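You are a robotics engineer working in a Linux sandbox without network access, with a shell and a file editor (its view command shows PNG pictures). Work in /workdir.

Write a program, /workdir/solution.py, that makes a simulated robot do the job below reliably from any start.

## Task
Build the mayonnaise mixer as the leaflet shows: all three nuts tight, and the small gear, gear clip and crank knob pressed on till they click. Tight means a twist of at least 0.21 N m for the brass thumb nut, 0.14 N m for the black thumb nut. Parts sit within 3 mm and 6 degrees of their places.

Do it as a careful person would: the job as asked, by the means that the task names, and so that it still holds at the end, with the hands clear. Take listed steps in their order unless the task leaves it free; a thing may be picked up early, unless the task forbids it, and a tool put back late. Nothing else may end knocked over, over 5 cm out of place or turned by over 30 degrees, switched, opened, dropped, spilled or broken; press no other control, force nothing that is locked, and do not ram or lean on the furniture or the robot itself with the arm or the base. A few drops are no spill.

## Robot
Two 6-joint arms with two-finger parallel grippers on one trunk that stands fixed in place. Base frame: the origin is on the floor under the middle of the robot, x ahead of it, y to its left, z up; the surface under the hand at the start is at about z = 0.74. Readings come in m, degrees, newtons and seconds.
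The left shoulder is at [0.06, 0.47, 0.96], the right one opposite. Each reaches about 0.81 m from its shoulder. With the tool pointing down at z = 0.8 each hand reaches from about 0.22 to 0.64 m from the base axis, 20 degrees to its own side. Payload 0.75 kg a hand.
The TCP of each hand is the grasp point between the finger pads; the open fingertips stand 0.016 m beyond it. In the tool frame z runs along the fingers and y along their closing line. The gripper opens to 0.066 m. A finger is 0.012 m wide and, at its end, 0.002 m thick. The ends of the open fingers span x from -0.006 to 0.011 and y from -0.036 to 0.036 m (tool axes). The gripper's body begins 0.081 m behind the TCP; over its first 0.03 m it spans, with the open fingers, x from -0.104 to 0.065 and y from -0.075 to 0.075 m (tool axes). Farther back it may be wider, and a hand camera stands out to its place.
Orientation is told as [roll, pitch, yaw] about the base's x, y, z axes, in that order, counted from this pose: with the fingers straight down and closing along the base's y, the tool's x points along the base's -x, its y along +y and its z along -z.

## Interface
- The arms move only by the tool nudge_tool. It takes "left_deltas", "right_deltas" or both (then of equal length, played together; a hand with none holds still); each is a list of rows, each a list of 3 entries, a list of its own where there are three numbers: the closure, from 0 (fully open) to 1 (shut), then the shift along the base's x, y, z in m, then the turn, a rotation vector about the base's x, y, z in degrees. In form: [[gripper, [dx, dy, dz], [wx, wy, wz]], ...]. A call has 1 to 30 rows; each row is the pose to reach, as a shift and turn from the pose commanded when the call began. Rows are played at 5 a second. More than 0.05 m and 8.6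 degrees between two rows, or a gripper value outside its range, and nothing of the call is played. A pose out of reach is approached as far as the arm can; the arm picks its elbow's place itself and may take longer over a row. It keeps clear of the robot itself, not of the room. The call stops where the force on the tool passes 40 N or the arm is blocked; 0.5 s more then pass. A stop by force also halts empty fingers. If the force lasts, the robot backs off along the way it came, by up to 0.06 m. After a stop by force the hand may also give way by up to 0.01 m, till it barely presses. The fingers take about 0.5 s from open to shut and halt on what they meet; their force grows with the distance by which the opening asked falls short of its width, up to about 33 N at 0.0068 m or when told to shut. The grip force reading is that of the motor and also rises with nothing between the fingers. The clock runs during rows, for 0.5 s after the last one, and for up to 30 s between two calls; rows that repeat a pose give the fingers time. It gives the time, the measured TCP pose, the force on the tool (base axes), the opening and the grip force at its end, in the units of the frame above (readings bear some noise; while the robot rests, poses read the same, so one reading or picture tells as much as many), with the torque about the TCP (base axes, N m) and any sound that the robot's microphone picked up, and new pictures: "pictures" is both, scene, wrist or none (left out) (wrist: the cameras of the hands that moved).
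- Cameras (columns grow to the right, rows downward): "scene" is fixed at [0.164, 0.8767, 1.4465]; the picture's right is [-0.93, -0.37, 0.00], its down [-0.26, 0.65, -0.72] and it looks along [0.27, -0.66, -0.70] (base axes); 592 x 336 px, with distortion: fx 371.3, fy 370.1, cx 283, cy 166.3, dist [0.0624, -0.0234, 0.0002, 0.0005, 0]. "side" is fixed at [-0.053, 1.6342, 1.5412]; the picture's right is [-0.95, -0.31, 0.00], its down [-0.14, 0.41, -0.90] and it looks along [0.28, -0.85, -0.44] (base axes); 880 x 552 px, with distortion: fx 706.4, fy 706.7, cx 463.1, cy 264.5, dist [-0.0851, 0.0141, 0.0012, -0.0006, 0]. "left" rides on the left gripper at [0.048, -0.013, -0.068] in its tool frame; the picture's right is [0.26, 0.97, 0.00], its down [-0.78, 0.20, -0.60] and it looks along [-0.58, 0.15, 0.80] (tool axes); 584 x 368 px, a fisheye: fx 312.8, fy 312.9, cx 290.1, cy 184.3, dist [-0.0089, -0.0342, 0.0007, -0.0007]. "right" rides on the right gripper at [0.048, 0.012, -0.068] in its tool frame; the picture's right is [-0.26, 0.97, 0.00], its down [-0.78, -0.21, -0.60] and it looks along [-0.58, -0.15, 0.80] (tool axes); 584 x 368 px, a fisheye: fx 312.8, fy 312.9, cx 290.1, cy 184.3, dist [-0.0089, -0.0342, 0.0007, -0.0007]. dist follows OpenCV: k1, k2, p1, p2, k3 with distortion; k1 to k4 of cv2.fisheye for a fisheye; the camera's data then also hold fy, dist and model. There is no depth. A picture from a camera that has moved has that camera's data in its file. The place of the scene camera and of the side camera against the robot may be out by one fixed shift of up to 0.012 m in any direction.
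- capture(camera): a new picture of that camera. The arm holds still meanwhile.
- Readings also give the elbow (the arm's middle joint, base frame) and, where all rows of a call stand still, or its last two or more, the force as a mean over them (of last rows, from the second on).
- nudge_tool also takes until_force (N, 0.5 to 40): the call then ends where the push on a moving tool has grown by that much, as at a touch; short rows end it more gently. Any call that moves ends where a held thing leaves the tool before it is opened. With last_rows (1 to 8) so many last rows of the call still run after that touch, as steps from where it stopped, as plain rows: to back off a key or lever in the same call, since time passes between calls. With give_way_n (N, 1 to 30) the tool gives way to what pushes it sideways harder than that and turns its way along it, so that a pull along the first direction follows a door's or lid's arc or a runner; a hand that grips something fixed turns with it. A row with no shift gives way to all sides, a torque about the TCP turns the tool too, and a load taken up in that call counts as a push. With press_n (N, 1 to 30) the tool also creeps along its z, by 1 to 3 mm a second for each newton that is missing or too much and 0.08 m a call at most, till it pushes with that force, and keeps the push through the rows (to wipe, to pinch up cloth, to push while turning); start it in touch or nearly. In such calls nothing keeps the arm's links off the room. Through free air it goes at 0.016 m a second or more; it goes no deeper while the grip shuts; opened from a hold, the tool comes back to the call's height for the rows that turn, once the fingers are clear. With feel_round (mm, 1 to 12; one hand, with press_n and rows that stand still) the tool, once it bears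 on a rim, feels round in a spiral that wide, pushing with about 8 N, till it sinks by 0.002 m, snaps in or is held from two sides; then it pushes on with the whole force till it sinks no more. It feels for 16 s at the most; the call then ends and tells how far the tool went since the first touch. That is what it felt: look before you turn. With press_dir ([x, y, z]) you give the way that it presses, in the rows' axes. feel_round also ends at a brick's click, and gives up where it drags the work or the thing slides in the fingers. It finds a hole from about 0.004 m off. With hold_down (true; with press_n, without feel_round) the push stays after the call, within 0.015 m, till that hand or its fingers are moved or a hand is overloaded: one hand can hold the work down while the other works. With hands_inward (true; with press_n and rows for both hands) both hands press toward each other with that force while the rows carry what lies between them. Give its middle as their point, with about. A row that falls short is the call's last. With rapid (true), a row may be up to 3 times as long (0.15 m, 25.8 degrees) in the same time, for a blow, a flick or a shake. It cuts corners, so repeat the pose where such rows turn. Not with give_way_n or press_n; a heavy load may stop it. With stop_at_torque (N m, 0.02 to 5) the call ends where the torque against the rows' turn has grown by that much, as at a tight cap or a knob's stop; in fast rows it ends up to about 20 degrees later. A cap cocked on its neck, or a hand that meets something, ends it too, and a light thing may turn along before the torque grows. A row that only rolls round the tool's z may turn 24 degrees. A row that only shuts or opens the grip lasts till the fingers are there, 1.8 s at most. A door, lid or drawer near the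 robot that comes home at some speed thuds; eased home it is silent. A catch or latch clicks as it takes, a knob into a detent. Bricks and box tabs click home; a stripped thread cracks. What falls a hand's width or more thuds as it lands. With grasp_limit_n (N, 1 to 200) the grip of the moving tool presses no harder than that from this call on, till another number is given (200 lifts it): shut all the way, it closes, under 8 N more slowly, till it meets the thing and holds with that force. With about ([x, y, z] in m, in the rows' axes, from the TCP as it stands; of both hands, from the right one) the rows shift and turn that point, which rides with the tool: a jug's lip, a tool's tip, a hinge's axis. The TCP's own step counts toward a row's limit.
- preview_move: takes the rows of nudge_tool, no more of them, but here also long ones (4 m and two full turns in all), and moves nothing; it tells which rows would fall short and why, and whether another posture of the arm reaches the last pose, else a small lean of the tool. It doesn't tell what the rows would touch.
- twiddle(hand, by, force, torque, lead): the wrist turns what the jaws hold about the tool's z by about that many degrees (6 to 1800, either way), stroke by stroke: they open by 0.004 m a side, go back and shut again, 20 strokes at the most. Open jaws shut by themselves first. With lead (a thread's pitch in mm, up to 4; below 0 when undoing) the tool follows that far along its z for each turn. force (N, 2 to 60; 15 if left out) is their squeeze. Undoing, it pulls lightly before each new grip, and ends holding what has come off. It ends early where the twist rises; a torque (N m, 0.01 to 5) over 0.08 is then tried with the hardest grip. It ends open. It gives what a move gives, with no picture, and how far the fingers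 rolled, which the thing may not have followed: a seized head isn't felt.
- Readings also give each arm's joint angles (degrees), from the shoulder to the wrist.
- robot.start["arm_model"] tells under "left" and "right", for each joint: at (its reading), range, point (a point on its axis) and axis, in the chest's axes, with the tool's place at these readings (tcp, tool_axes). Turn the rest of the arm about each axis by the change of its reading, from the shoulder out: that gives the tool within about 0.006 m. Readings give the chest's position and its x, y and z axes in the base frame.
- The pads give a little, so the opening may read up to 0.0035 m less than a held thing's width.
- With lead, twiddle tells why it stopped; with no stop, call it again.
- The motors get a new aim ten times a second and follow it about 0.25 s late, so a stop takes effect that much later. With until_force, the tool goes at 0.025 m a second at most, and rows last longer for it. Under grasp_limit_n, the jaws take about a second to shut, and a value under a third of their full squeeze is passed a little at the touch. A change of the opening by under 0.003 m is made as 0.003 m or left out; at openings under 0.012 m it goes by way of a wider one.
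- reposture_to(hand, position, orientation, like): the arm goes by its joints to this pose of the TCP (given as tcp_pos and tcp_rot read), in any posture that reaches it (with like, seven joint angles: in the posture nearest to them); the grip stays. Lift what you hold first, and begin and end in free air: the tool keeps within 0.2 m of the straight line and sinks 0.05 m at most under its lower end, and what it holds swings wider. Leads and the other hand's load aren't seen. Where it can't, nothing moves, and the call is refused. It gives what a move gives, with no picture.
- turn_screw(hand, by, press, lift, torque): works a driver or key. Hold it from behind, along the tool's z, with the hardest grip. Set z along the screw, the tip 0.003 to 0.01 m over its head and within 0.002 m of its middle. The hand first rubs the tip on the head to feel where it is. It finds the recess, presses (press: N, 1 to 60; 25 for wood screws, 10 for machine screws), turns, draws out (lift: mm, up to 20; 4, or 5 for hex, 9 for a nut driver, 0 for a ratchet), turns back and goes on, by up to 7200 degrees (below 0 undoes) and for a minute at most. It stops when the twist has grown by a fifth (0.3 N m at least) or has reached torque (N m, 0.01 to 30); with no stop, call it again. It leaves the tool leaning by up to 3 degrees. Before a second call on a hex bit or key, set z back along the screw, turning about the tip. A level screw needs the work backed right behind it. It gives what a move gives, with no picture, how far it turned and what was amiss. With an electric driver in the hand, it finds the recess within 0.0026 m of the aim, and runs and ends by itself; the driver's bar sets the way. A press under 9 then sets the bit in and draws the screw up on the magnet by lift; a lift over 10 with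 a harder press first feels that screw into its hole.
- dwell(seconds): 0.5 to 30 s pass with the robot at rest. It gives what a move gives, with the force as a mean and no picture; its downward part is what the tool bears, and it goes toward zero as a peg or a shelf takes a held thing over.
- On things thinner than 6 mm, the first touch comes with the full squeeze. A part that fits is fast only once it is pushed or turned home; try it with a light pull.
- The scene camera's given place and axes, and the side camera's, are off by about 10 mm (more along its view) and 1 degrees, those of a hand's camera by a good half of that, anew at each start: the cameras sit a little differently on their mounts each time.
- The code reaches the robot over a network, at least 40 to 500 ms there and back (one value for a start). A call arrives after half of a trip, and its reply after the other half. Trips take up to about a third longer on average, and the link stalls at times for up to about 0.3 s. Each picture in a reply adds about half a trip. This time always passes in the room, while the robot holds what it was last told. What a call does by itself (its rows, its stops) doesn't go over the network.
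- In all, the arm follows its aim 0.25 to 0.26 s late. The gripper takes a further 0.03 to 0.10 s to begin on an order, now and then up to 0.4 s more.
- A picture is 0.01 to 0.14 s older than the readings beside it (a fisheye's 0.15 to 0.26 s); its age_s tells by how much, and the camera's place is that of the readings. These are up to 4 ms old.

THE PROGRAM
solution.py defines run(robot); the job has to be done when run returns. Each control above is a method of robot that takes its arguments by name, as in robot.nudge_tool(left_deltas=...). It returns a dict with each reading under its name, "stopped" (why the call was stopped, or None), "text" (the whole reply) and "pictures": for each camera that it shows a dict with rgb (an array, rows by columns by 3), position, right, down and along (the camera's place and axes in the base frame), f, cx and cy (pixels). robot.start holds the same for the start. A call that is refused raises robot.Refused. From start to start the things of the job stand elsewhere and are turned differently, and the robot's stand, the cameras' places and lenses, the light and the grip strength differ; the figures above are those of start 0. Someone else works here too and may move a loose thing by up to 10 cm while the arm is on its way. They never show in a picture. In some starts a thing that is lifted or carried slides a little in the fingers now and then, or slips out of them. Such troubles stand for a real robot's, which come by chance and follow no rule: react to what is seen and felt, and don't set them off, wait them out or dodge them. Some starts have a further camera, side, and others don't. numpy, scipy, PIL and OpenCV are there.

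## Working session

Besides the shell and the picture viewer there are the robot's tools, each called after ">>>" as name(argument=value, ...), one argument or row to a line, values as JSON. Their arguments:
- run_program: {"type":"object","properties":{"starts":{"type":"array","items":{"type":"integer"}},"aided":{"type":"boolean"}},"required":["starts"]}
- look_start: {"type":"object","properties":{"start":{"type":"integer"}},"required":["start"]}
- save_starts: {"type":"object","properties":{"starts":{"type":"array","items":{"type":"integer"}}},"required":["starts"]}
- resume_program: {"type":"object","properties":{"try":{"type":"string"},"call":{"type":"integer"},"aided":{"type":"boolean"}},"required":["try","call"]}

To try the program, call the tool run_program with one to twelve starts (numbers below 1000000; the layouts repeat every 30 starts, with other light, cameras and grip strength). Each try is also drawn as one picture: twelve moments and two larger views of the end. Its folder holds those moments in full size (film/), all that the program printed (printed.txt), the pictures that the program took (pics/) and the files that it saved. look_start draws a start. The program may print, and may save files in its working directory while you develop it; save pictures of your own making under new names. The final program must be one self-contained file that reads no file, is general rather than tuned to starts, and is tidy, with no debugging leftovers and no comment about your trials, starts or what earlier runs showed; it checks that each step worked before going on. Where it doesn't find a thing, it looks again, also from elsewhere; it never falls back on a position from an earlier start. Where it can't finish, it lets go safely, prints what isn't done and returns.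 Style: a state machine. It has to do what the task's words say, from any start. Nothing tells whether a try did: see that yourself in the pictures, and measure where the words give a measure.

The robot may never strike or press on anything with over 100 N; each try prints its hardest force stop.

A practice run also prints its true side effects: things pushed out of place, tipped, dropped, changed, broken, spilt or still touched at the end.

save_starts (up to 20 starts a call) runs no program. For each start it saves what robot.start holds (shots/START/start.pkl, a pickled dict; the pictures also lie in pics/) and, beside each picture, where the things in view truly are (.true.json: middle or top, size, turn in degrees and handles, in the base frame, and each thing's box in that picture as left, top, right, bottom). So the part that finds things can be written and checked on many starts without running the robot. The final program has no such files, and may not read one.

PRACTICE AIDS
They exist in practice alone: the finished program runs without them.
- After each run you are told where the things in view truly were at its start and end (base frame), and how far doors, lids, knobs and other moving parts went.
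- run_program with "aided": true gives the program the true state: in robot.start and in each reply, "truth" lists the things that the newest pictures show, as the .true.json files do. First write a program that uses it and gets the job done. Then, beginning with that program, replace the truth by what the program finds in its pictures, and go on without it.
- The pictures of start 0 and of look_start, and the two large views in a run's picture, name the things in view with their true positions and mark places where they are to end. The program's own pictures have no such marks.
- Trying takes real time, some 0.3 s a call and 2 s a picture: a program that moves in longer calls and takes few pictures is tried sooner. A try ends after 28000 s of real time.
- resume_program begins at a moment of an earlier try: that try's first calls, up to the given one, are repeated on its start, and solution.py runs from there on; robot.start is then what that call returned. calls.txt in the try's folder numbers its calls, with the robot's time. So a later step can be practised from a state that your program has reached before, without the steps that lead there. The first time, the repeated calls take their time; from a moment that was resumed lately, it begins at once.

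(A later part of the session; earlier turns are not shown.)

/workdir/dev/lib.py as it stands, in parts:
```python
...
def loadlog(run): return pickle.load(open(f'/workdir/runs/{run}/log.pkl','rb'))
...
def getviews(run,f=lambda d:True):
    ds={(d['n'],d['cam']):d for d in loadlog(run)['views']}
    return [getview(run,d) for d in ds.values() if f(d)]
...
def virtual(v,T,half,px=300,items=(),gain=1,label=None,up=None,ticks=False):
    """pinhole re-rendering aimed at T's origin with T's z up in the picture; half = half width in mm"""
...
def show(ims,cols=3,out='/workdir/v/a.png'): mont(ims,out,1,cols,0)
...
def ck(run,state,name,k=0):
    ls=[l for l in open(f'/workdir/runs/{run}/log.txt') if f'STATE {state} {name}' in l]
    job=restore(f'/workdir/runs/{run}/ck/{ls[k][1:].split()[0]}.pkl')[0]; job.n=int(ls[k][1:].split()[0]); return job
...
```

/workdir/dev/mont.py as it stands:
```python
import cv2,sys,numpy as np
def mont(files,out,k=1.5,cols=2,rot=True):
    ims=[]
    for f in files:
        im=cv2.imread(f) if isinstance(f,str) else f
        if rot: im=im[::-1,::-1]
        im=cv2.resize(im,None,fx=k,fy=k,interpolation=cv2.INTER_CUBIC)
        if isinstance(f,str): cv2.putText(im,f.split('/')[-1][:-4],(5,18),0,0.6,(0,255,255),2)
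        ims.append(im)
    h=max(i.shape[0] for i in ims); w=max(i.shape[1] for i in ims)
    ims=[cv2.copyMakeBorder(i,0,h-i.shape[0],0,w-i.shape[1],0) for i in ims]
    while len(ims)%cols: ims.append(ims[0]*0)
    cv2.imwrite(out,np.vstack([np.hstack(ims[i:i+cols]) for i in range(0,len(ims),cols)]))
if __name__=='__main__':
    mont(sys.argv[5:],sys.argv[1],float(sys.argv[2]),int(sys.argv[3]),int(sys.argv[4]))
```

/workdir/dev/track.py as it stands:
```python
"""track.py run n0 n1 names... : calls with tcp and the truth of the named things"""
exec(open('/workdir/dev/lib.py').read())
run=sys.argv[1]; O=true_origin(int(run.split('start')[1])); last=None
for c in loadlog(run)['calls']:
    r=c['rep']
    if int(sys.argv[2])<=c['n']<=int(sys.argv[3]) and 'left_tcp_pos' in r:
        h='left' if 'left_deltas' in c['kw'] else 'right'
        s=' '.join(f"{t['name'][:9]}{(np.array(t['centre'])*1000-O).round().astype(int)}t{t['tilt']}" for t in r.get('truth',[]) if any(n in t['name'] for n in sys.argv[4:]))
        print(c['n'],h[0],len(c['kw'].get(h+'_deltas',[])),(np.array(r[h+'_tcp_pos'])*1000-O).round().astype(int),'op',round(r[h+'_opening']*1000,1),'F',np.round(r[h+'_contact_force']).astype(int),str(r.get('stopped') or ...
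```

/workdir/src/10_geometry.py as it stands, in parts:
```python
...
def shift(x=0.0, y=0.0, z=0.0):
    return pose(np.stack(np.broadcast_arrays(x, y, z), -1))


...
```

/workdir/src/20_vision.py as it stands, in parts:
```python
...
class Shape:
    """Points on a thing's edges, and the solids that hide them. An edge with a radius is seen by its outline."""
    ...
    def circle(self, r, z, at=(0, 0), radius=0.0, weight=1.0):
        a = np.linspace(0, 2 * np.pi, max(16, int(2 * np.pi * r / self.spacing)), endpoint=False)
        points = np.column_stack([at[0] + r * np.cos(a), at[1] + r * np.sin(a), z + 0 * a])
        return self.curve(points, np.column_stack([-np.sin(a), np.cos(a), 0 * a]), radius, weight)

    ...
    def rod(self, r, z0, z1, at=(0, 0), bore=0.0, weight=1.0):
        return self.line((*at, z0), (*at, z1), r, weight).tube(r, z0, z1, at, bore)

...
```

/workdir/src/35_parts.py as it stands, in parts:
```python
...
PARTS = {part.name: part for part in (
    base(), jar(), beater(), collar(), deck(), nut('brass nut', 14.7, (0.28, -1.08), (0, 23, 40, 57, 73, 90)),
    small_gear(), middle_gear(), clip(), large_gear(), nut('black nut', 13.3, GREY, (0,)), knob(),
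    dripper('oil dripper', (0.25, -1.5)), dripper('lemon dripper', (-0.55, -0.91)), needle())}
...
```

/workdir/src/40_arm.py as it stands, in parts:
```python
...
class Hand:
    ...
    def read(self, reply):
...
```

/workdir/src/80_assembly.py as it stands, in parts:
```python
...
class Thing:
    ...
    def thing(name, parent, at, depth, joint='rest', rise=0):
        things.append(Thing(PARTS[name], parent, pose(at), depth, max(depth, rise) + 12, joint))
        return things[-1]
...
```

View /workdir/v/a.png

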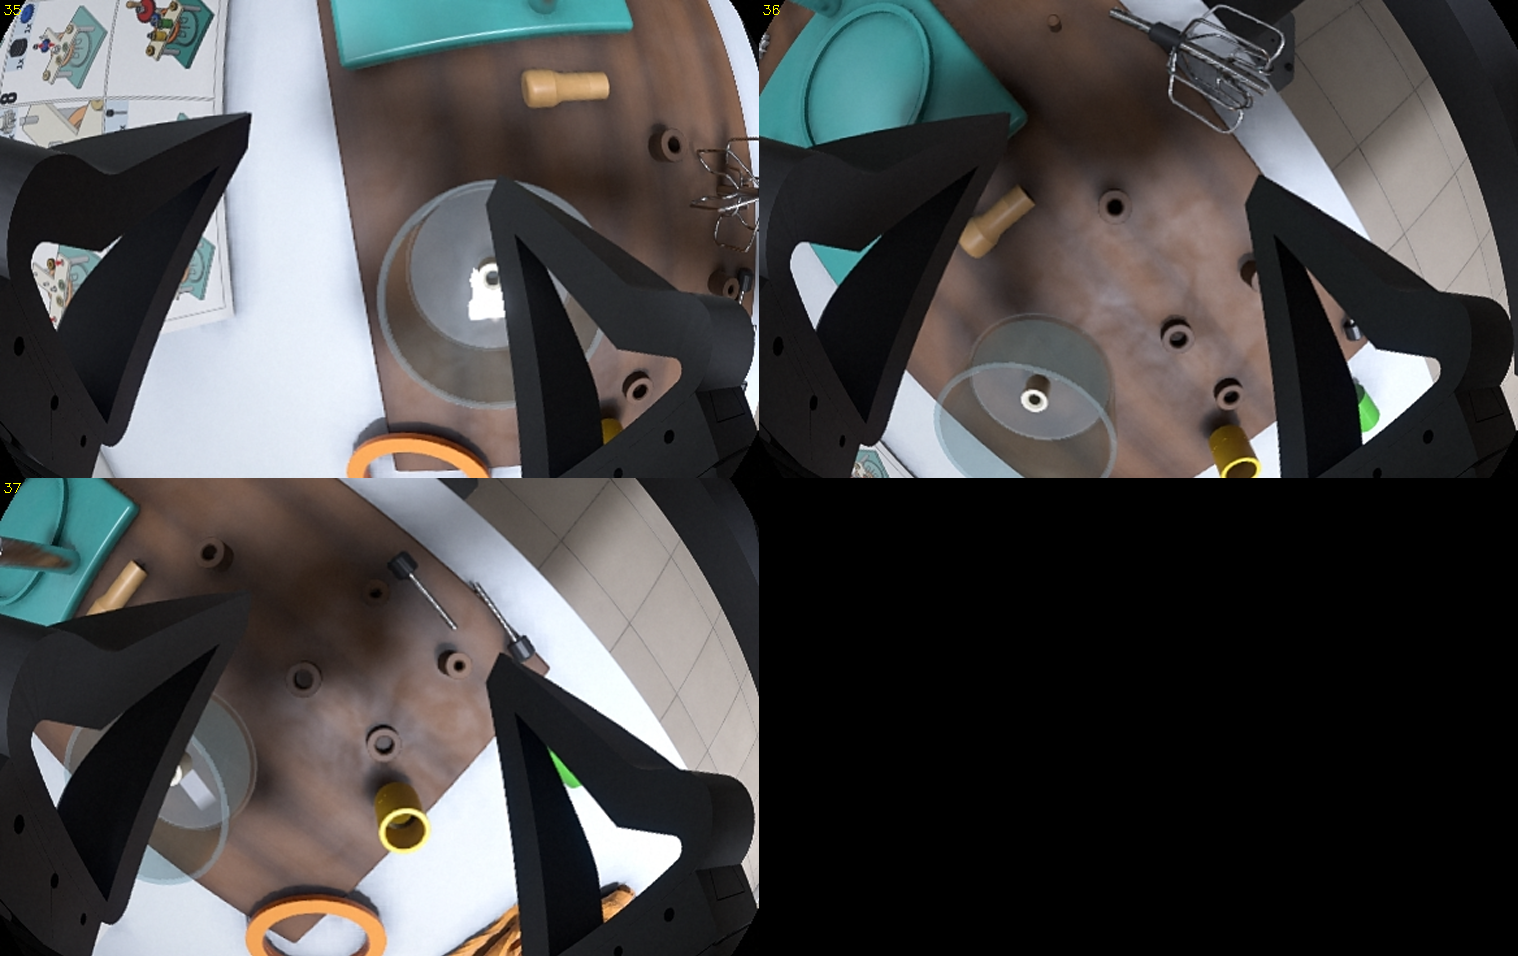

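```bash
cd /workdir && export OMP_NUM_THREADS=1 OPENBLAS_NUM_THREADS=1; cat > dev/t2.py <<'E'
exec(open('/workdir/dev/lib.py').read())
vs=[v for v in getviews('026_start68') if v.n in (64,65,66,70)]
job=ck('026_start68','take_part','beater'); T=job.thing.pose; print(T, job.grip.lean)
ims=[virtual(v,shift(-100,186,20),60,520,label=v.n,up=Z,gain=1.3) for v in vs]+[virtual(v,shift(-100,186,20),60,520,[(PARTS['beater'].shape,T),(Shape(1).circle(9.9,21.7,(-79.8,180)).rod(9.9,0,21.7,(-79.8,180)),np.eye(4))],label=v.n,up=Z,gain=1.3) for v in vs[:2]]
show(ims,3)
E
python3 dev/t2.py; python3 dev/track.py 026_start68 64 78 beater | cut -c1-160;  sed -n 82,95p runs/026_start68/log.txt
```

```text
[[  -0.53    0.85    0.   -114.69]
 [  -0.85   -0.53    0.    189.25]
 [   0.     -0.      1.      3.15]
 [   0.      0.      0.      1.  ]] -20
64 l 12 [-131  116  135] op 23.8 F [0 0 2]   beater[-114  190   58]t1
65 l 11 [-68 168 145] op 23.8 F [-6  5  1]   =
66 l 12 [-113  203  117] op 29.7 F [ 0 -2  3]   =
67 l 2 [-112  195   98] op 29.7 F [-4  3  2]   =
68 l 4 [-117  189   78] op 29.7 F [ 1 -1  4]   =
69 l 1 [-117  189   77] op 12.6 F [1 0 3]   beater[-114  191   57]t1
70 l 7 [-124  194   90] op 12.6 F [  6  -4 -31]   beater[-123  194   58]t2
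71 l 19 [-122  192  104] op 6.6 F [-1  0  0] stopped in row 4 (left ha  beater[-123  192   58]t2
72 l 1 [-122  193  104] op 29.7 F [ 0 -1 -1]   beater[-124  192   58]t1
73 l 10 [-174  240  185] op 29.7 F [ 5 -4 -2]   beater[-148  207   57]t2
74 l 6 [-96 229 187] op 29.7 F [-5  3 -1]   beater[-149  205   57]t2
75 l 6 [-95 128 186] op 29.7 F [-4  6 -1]   beater[-149  203   57]t2
76 l 6 [-182  119  185] op 29.7 F [ 3 -6 -2]   beater[-150  201   57]t2
77 l 5 [-153  164  159] op 29.7 F [-1  1  2]   beater[-146  179   58]t3
78 l 13 [-174  212  155] op 29.7 F [ 3 -6 -1]   beater[-144  176   58]t3
[63 214s cpu113] STATE look_at_part beater
[65 227s cpu114] spot beater 0.69 1059 [ 0.   -1.18  0.63] 2.19 3.05
[65 227s cpu114] STATE plan_move beater
[65 227s cpu114] plan left 2.38 least 1.03 1.12 lean -20 [ 0.  0. 70.] 29.6
[65 227s cpu114] STATE take_part beater
[66 231s cpu114] last look 0.48 578 [ 0.79  0.78 -0.32  0.22  1.07 -0.41]
[69 235s cpu114] gripped 12.6 13.6 [ 0.31 -0.63  0.42  0.1   0.12  0.04] 33.5
[70 237s cpu114] in hand 0.42 524 12.6 [ 3.05  0.2  10.14 -0.47 -2.26  3.08]
[70 237s cpu114] STATE carry_part beater
[70 237s cpu114] route 29 -7.38 2.47 2.47 15.2
[71 239s cpu114] SETBACK the left arm did not get through (stopped in row 4 (left hand): the force on the tool passed its limit at 40 N (the readings are from after the stop); the commanded pose is now the measured one)
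[71 239s cpu114] STATE recover beater
[72 240s cpu114] STATE choose_part beater
[72 240s cpu114] STATE search_part beater
```

View /workdir/v/a.png

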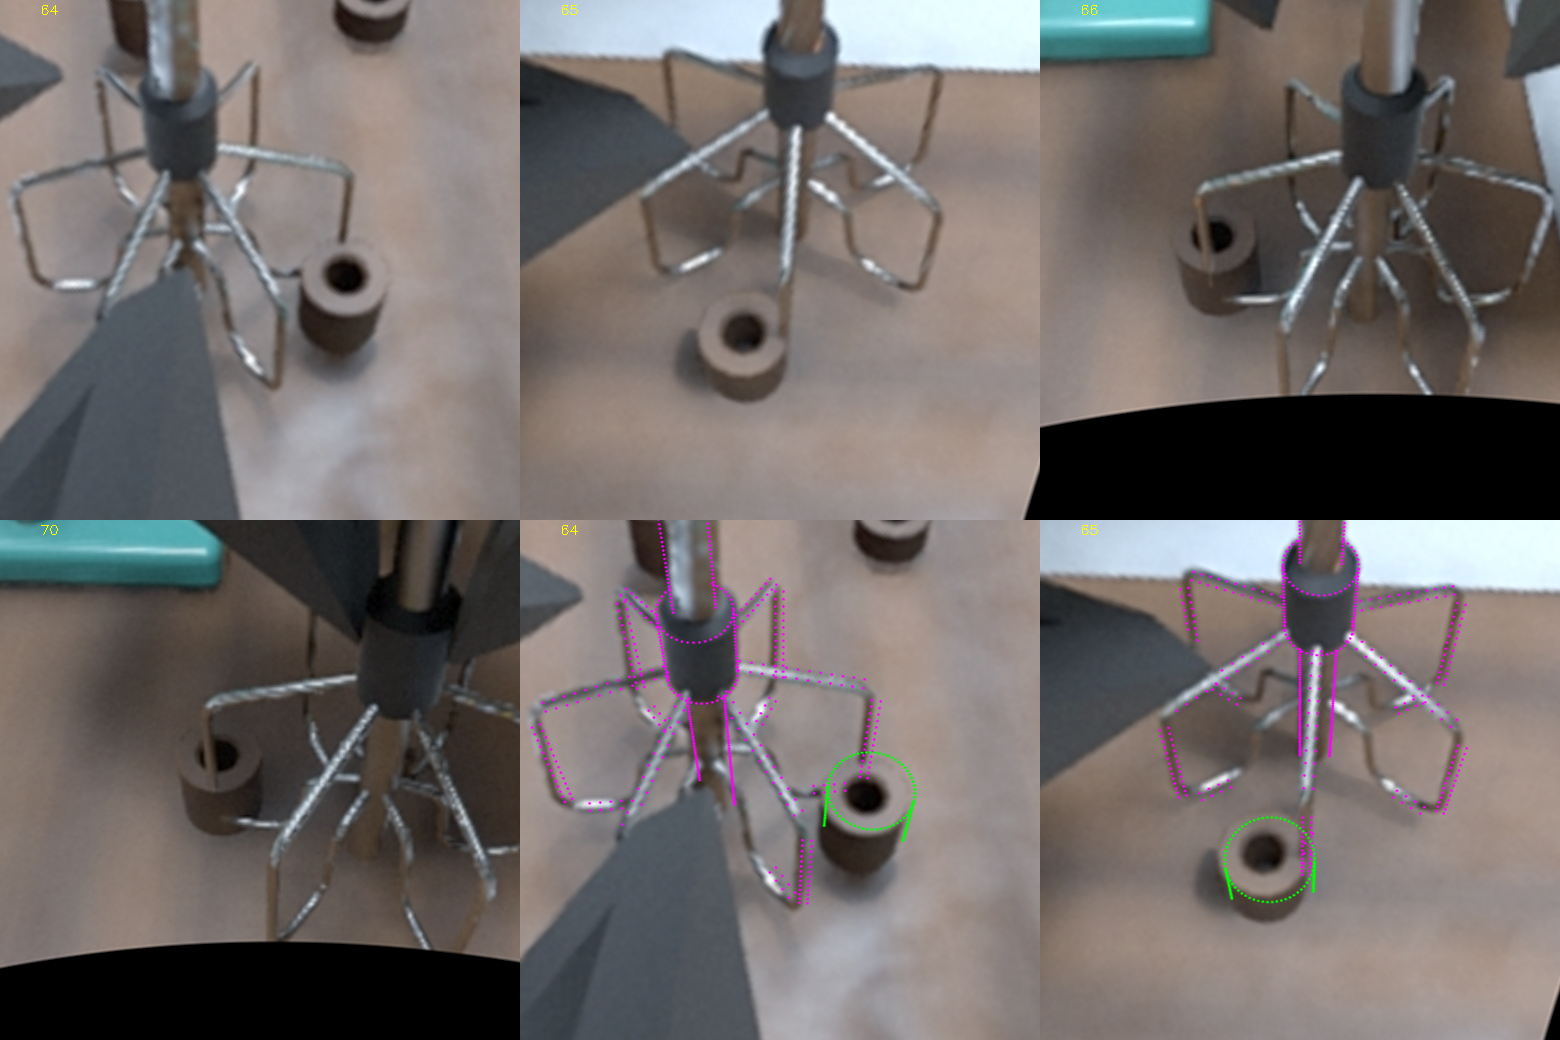

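```bash
cd /workdir && export OMP_NUM_THREADS=1 OPENBLAS_NUM_THREADS=1; python3 - <<'E'
exec(open('/workdir/dev/lib.py').read())
L=loadlog('026_start66')
for c in L['calls'][::-1]:
    ts=[t for t in c['rep'].get('truth',[]) if 'needle' in t['name']]
    if ts: print(c['n'],ts); break
E
for s in 66 74 81; do echo == $s; awk '/STATE look_at_part needle/{f=1} f' runs/026_start$s/log.txt | grep -v "STATE \(choose\|plan\|recover\|take\|carry\|fit\|seat\|check\|look\)" | cut -c1-170 | head -64; done
```

```text
760 [{'name': 'drip needle', 'centre': [0.431, -0.078, 0.854], 'size': [0.016, 0.016, 0.06], 'yaw': -165.0, 'tilt': 0, 'foot_top_z': [0.824, 0.884]}, {'name': 'drip needle', 'centre': [0.433, -0.128, 0.899], 'size': [0.016, 0.016, 0.06], 'yaw': 46.0, 'tilt': 3, 'foot_top_z': [0.868, 0.93]}]
== 66
[658 1565s cpu154] spot needle 0.53 407 [-0.13 -1.02 -3.83] 85.45 -1.33
[658 1565s cpu155] spot needle 0.53 164 [-0.57  0.29 -0.11] 83.31 -0.13
[658 1565s cpu156] plan left 5.67 least 2.7 1.19 lean -52 [ 0.  0. 53.] 22.6
[659 1571s cpu156] last look 0.7 208 [-0.47  0.18 -0.05  1.65  0.08  0.55]
[663 1575s cpu156] gripped 14.0 15.6 [ 0.25 -0.09  0.17  0.4   0.41  0.46] 30.0
[664 1577s cpu156] in hand 0.43 160 14.4 [ -3.78  -0.37   7.05  -0.95 -25.73   1.51]
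[666 1584s cpu156] in hand 0.58 163 14.4 [ 2.82  0.4  -1.98  1.41 12.89 -1.32]
[666 1584s cpu156] parent 0.73 160 [ 0.33 -3.39 -2.79 -0.35 -0.06 -0.  ]
[670 1591s cpu156] aimed [ 1.   -0.95 21.11 -0.28 -0.32  0.35]
[671 1593s cpu156] entering 0 -8.36 [0.24 1.15]
[672 1594s cpu156] seating 3 [ 0.05  1.33 -3.88  0.61 -0.21 -0.18]
[678 1609s cpu157] mixer 0.87 503 [-0.24 -1.14  0.96 -0.    0.12  0.02] base [-3.99 -0.3 ] 0.48
[678 1609s cpu157] CHECK needle 0.05 188 [-3.84 -0.13 -9.12] 2.78 TRUE [-202   20   -6] z [-20   7] tilt 83
[678 1609s cpu157] SETBACK the needle is not in its place
[680 1614s cpu157] mixer 0.9 413 [ 0.22 -0.78  1.14  0.14  0.05  0.01] base [-3.99 -0.3 ] 0.48
[680 1614s cpu157] CHECK needle 0.17 182 [ -1.27  -1.44 -10.22] 1.75 TRUE [-202   20   -6] z [-20   7] tilt 83
[680 1614s cpu157] SETBACK the needle is not in its place
[680 1614s cpu157] STATE search_part needle
[685 1630s cpu183] claim needle 0.66 [-192.04    0.27   -3.69] True
[686 1660s cpu183] route 15 -1.55 16.58 52.0 16.58
[688 1670s cpu184] spot needle 0.64 416 [ 0.99  1.   -0.21] 83.06 0.18
[688 1670s cpu185] plan right 5.78 least 2.69 1.19 lean -52 [ 0.  0. 53.] 22.6
[689 1677s cpu185] last look 0.66 210 [-0.64  0.13  0.53 -0.67 -0.3   0.7 ]
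[694 1682s cpu185] gripped 14.4 15.6 [ 0.86  1.22  0.45 -0.73  0.22 -0.29] 29.5
[695 1684s cpu185] in hand 0.7 146 14.4 [ 1.89 -0.57 -1.57 -0.02  2.87  0.06]
[698 1693s cpu185] in hand 0.6 142 14.4 [-0.45 -0.31  0.49 -0.75 -1.08  1.88]
[698 1693s cpu185] parent 0.17 59 [-0.76 -0.74  0.64 -0.01  0.1  -0.  ]
[699 1696s cpu185] aimed [-0.41  0.12 16.26 -0.21  0.03 -0.07]
[700 1698s cpu185] entering 0 -4.5 [-0.14  1.04]
[701 1699s cpu185] seating 3 [-0.17  3.32  1.87 -0.14 -0.37 -0.  ]
[702 1701s cpu185] seating 6 [-0.54  4.24  1.94 -0.02  0.04 -0.49]
[703 1706s cpu185] seating 9 [-1.33  4.4   1.52 -0.19  0.25 -0.7 ]
[708 1717s cpu186] mixer 0.86 378 [-0.2  -1.29  1.53 -0.12  0.26 -0.01] base [-3.99 -0.3 ] 0.48
[708 1717s cpu186] CHECK needle 0.13 234 [-1.68  2.82 -0.77] 1.7 TRUE [-91  79  15] z [-4 35] tilt 107
[708 1717s cpu186] SETBACK the needle is not in its place
[710 1723s cpu186] mixer 0.87 520 [-0.52 -0.67  1.17  0.03  0.16 -0.06] base [-3.99 -0.3 ] 0.48
[710 1723s cpu186] CHECK needle 0.24 234 [-4.21  4.3  -1.53] 2.23 TRUE [-91  79  15] z [-4 35] tilt 107
[710 1723s cpu186] SETBACK the needle is not in its place
[710 1723s cpu186] STATE search_part needle
[715 1742s cpu211] claim needle 0.54 [-104.53   94.27    8.79] True
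[716 1768s cpu211] route 7 -0.7 15.43 15.43 21.6
[717 1772s cpu212] spot needle 0.44 406 [-0.5  -0.14  0.66] 108.79 0.2
[717 1772s cpu212] plan left 6.73 least 3.0 1.19 lean 84 [ 0.  0. 53.] 29.6
[717 1772s cpu212] route 13 -1.3 18.57 18.57 26.85
[718 1778s cpu212] last look 0.56 210 [ 1.05 -0.89 -2.24  1.4   1.19 -0.28]
[723 1784s cpu213] gripped 14.0 15.6 [ 0.28  0.58  1.19 -0.21  0.01  0.16] 29.9
[724 1786s cpu213] in hand 0.62 157 14.0 [ 0.17 -0.06 -1.6   0.05 -0.12  0.79]
[724 1786s cpu213] route 13 -1.3 18.25 18.25 20.4
[726 1793s cpu213] in hand 0.57 159 14.4 [ 0.44  0.37 -0.35 -0.13  3.53 -2.13]
[726 1793s cpu213] parent 0.23 111 [ 0.89  1.04  0.32 -0.02 -0.05 -0.  ]
[728 1797s cpu213] aimed [-0.48 -0.18 18.12 -0.41  0.1  -0.32]
[729 1799s cpu213] entering 0 -2.59 [2.34 1.19]
[730 1800s cpu213] entering 2 -12.86 [-0.07  1.22]
[730 1800s cpu213] seating 3 [-0.07  1.22  1.14 -1.33  1.27 -0.17]
[731 1802s cpu213] seating 6 [ 0.1   0.    0.79 -1.88  0.93 -0.44]
[736 1811s cpu213] mixer 0.83 431 [ 0.31 -0.33  0.12 -0.12  0.1   0.01] base [-3.99 -0.3 ] 0.48
[736 1811s cpu213] CHECK needle 0.11 269 [4.36 2.41 2.28] 2.17 TRUE [-34  24 102] z [ 72 132] tilt 0
[736 1811s cpu213] SETBACK the needle is not in its place
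[738 1817s cpu214] mixer 0.77 438 [-0.52 -0.69  0.43  0.02 -0.15  0.01] base [-3.99 -0.3 ] 0.48
[738 1817s cpu214] CHECK needle 0.17 263 [-5.19  1.39  3.74] 6.35 TRUE [-34  24 102] z [ 72 132] tilt 0
[738 1817s cpu214] SETBACK the needle is not in its place
[738 1817s cpu214] STATE give_up needle
[738 1817s cpu214] SKIPPED needle
[740 1824s cpu215] spot needle 0.57 413 [-0.68  0.63 -1.81] 85.2 -1.65
== 74
[739 1708s cpu162] spot needle 0.54 415 [-1.17  0.81  0.04] 84.98 0.15
[739 1708s cpu163] spot needle 0.52 387 [ 1.86 -4.41  1.1 ] 83.72 0.75
[739 1708s cpu163] plan left 6.15 least 2.64 1.43 lean -76 [ 0.  0. 53.] 29.6
[741 1717s cpu163] last look 0.59 187 [ 0.53 -0.32  0.83  1.04  0.49  0.42]
[746 1722s cpu163] gripped 14.4 15.6 [ 0.65  0.83  0.25 -0.13 -0.01 -0.15] 24.3
[747 1725s cpu163] in hand 0.55 159 14.4 [ -1.94   0.22   3.77  -0.86 -30.     3.09]
[749 1729s cpu164] in hand 0.48 164 14.4 [-1.5   0.18  0.49  0.25 21.98 -0.9 ]
[749 1729s cpu164] parent 0.72 68 [-1.12  1.62 -1.09 -0.24  0.37 -0.  ]
[752 1735s cpu164] aimed [ 0.09 -0.18 16.27 -0.23  0.34 -0.14]
[753 1736s cpu164] entering 0 -4.85 [ 0.66 -0.41]
[754 1737s cpu164] seating 3 [ 1.53 -1.23  5.67 -0.76  0.1   0.07]
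[755 1739s cpu164] seating 6 [ 0.52 -1.07  5.48 -0.8   0.87  0.27]
[756 1744s cpu164] seating 9 [ 1.62  0.98  4.8  -0.88  1.56  0.75]
[762 1762s cpu164] mixer 0.81 476 [0.17 1.84 0.08 0.14 0.02 0.01] base [3.24 0.54] 2.23
[762 1762s cpu164] CHECK needle 0.17 268 [-1.18  5.78  2.96] 5.16 TRUE [-38  74 124] z [110 137] tilt 83
[762 1762s cpu164] SETBACK the needle is not in its place
[764 1767s cpu164] mixer 0.8 485 [-0.26 -0.54  0.55  0.05  0.04  0.13] base [3.41 2.38] 2.25
[764 1767s cpu165] CHECK needle 0.16 268 [-3.37  8.47  5.91] 7.01 TRUE [-38  74 124] z [110 137] tilt 83
[764 1767s cpu165] SETBACK the needle is not in its place
[764 1767s cpu165] STATE search_part needle
[768 1777s cpu188] claim needle 0.61 [-42.03  94.82 127.68] True
[770 1806s cpu190] spot needle 0.64 407 [-0.39  0.63 -1.32] 83.51 0.0
[770 1806s cpu190] plan left 4.17 least 2.4 1.42 lean -20 [ 0.  0. 53.] 22.6
[772 1817s cpu190] last look 0.74 208 [ 0.72 -0.06  0.23  0.71  0.1   0.41]
[777 1822s cpu190] gripped 14.7 15.6 [-0.51  0.3   0.39  0.07 -0.04  0.08] 24.2
[778 1824s cpu191] in hand 0.59 161 14.7 [ 0.01  0.35  0.8  -0.91 -0.95  0.59]
[780 1831s cpu191] in hand 0.71 161 14.7 [ 0.02 -0.34 -0.01  1.58 -0.29 -0.97]
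[780 1831s cpu191] parent 0.78 180 [-0.6  -1.11 -1.81 -0.73 -0.07  0.  ]
[784 1837s cpu191] aimed [-0.03  0.03 20.09 -0.46 -0.16  0.15]
[785 1839s cpu191] entering 0 -5.81 [ 0.01 -0.46]
[786 1840s cpu191] seating 3 [ 1.9  -2.95  2.23 -0.9  -0.53  0.02]
[787 1842s cpu191] seating 6 [ 0.74 -1.51  2.19 -0.51 -0.33  0.03]
[788 1847s cpu191] seating 9 [-0.18 -1.08  2.03 -0.12 -0.32  0.02]
[793 1856s cpu191] mixer 0.86 357 [-0.07 -1.04  0.16 -0.15 -0.06 -0.1 ] base [3.41 2.38] 2.25
[793 1856s cpu191] CHECK needle 0.56 269 [1.47 0.17 0.07] 3.9 TRUE [-25  23 147] z [116 178] tilt 4
[795 1863s cpu192] spot needle 0.56 415 [-0.59  0.45 -0.19] 81.53 -1.11
[795 1863s cpu193] plan left 4.5 least 2.3 1.49 lean -44 [ 0.  0. 53.] 22.6
[796 1867s cpu193] last look 0.67 208 [ 1.33 -0.74  0.05 -1.05  0.88  0.49]
[799 1870s cpu193] gripped 14.6 15.6 [-0.04  1.69  0.51 -0.32  0.14  0.08] 23.9
[800 1872s cpu193] in hand 0.55 161 14.6 [ 1.42  0.1  -1.26  0.78  0.83 -1.32]
[802 1879s cpu193] in hand 0.63 169 14.4 [ 0.23 -0.27  2.37 -0.48 -1.29  0.83]
[802 1879s cpu193] parent 0.37 64 [ 0.66 -0.02  0.03  0.06  0.03  0.  ]
[805 1884s cpu193] aimed [-0.19 -0.62 18.19  0.26 -1.26 -0.14]
[806 1885s cpu193] entering 0 -2.14 [-0.91 -1.53]
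[807 1887s cpu193] entering 2 -9.87 [-4.4  1.6]
[808 1888s cpu193] seating 3 [-4.69 -0.61  0.37  0.92 -1.5  -0.42]
[813 1899s cpu194] mixer 0.88 392 [-0.01 -0.72  0.68 -0.14 -0.01  0.1 ] base [3.41 2.38] 2.25
[813 1899s cpu194] CHECK needle 0.4 269 [-2.59 -5.3   3.21] 4.77 TRUE [-24 -22 147] z [116 178] tilt 3
[813 1899s cpu194] SETBACK the needle is not in its place
[815 1904s cpu194] mixer 0.85 308 [-0.3  -0.25  0.32 -0.02 -0.03  0.01] base [3.41 2.38] 2.25
[815 1904s cpu194] CHECK needle 0.33 255 [-2.14  3.24 -2.1 ] 3.76 TRUE [-24 -22 147] z [116 178] tilt 3
[815 1904s cpu194] STATE finish needle
[816 1908s cpu194] END []
== 81
[633 1644s cpu165] spot needle 0.44 385 [-2.71  0.04  0.22] 84.23 0.23
[633 1644s cpu166] plan left 6.78 least 2.52 1.16 lean -76 [ 0.  0. 53.] 29.6
[634 1650s cpu166] last look 0.31 184 [-1.15 -0.48 -0.08 -2.2  -0.15  2.34]
[639 1656s cpu166] gripped 0.0 15.6 [ 9.64 -4.88 -7.69  1.01  1.33  0.24] 23.9
[639 1656s cpu166] SETBACK the fingers missed the needle
[643 1664s cpu167] spot needle 0.47 410 [-1.15 -0.9  -0.55] 83.88 -0.37
[643 1664s cpu167] plan left 6.37 least 2.21 1.16 lean 68 [ 0.  0. 53.] 29.6
[644 1669s cpu167] last look 0.53 212 [ 0.52  0.4   0.45  1.61  0.7  -0.31]
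[647 1673s cpu167] gripped 14.3 15.6 [-0.38 -0.64 -0.01  0.05  0.1   0.14] 33.4
[648 1675s cpu167] in hand 0.63 156 14.3 [-0.49  0.4  -0.13  0.06 -0.01  0.27]
[650 1683s cpu168] in hand 0.56 155 14.3 [ 0.22 -0.1  -0.41 -0.01  0.14 -0.05]
[650 1683s cpu168] parent 0.85 87 [-0.18 -0.44  0.08 -0.04  0.    0.  ]
[651 1686s cpu168] aimed [-0.6   0.33 17.4   0.02  0.27  0.05]
[652 1688s cpu168] entering 0 -1.98 [ 0.1  -0.07]
[653 1690s cpu168] entering 2 -12.76 [-1.61  3.03]
[653 1690s cpu168] seating 3 [-1.61  3.03  1.24  0.5   0.58  0.33]
[654 1691s cpu168] seating 6 [-0.83  1.76  1.   -0.36  0.26  0.5 ]
[660 1706s cpu168] mixer 0.81 467 [ 0.84 -0.36  0.7  -0.07  0.23 -0.31] base [-14.   -11.87] -4.99
[660 1706s cpu168] CHECK needle 0.63 268 [-1.7  -1.95  0.58] 4.09 TRUE [-50   3 147] z [116 178] tilt 4
[660 1706s cpu168] STATE search_part needle
[664 1718s cpu186] claim needle 0.23 [130.95 -63.45   6.63] True
[666 1743s cpu188] spot needle 0.31 410 [-1.5   1.65 -1.63] 90.2 -0.04
[666 1743s cpu188] SETBACK the needle is not where it was
[667 1746s cpu188] STATE search_part needle
[684 1794s cpu190] route 6 -0.6 18.92 20.07 18.92
[685 1797s cpu190] route 12 -1.2 17.32 17.32 52.0
[695 1826s cpu205] claim needle 0.48 [-121.46  291.44    8.07] True
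[697 1848s cpu206] spot needle 0.53 340 [-0.48 -0.9   0.59] 84.22 0.39
[697 1848s cpu207] plan left inf least 6.12 1.15 lean 0 [ 0.  0. 53.] 29.6
[697 1848s cpu207] stopover 16.71 ('right', -84, array([-133., -299.,    2.]), np.float64(83.0))
[699 1861s cpu207] last look 0.74 132 [-1.84 -1.19  3.97 -0.95  0.91  0.69]
[706 1868s cpu207] gripped 0.0 3.2 [-0.1   2.23 -1.75  0.09  0.11  0.05] 25.3
[707 1871s cpu207] in hand 0.03 14 0.0 [-0.03  0.2   0.29 -0.05 -0.37  0.9 ]
[708 1872s cpu207] SETBACK the needle is not in the fingers
[708 1872s cpu207] STATE search_part needle
[713 1888s cpu215] claim needle 0.54 [-140.69  311.39   19.66] True
[713 1888s cpu215] claim needle 0.42 [-170.54  269.87    7.01] False
[715 1901s cpu216] spot needle 0.64 423 [ -2.41  -3.28 -11.  ] 85.19 0.94
[715 1901s cpu216] plan left inf least 2.59 1.15 lean 0 [ 0.  0. 53.] 29.6
[715 1901s cpu216] stopover 10.01 ('left', 68, array([ 70., 318.,   2.]), np.float64(83.0))
[716 1908s cpu217] last look 0.34 212 [ 0.62  0.53  1.55  2.24 -1.09 -0.88]
[719 1911s cpu217] gripped 14.3 15.6 [-1.25 -0.43  0.9   0.12 -0.11 -0.31] 32.8
[720 1913s cpu217] in hand 0.5 154 14.3 [-1.    0.26 -0.04  0.23  1.64  1.  ]
[720 1913s cpu217] STATE put_down needle
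[722 1921s cpu217] in hand 0.59 157 14.3 [-0.68  0.35  1.01 -0.42 -1.48 -1.74]
[724 1924s cpu217] put down [-1.29  1.75 -0.93  0.03  0.53  0.23]
[729 1934s cpu218] spot needle 0.64 419 [ 1.15 -2.51  0.15] 83.4 -0.09
[729 1934s cpu218] plan right 4.82 least 2.52 1.15 lean 36 [ 0.  0. 53.] 29.6
[731 1945s cpu218] last look 0.56 123 [-0.78  1.24 -0.25 -0.26  0.57  0.45]
[736 1951s cpu218] gripped 14.3 15.6 [ 1.03 -0.18  1.24  0.04  0.34 -0.07] 32.7
[737 1953s cpu219] in hand 0.61 81 14.3 [ 0.27  0.08 -0.24  0.35 -0.54  0.46]
[739 1959s cpu219] in hand 0.82 82 14.3 [ 0.56  0.13 -1.08  0.02 -0.31  0.02]
[739 1959s cpu219] parent 0.68 33 [-2.23  0.11 -0.3   0.   -0.17 -0.  ]
[741 1964s cpu219] aimed [-0.54 -0.26 15.88  0.49  1.22  0.18]
[742 1965s cpu219] entering 0 -5.34 [ 0.22 -0.38]
[743 1966s cpu219] seating 3 [-0.09 -0.13  2.17  0.7   0.99 -0.25]
[744 1968s cpu219] seating 6 [-0.05 -0.1   2.2   1.    1.06 -0.39]
[745 1974s cpu219] seating 9 [ 0.13 -0.73  2.08  1.5   1.32 -0.8 ]
[750 1984s cpu219] mixer 0.75 403 [-0.28  0.02  0.86 -0.09  0.11 -0.01] base [-13.15 -12.23] -5.29
[750 1984s cpu219] CHECK needle 0.55 270 [-1.92 -0.11 -0.52] 3.45 TRUE [-53 -47 147] z [116 178] tilt 4
[750 1984s cpu219] STATE finish needle
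[751 1987s cpu219] END []
```

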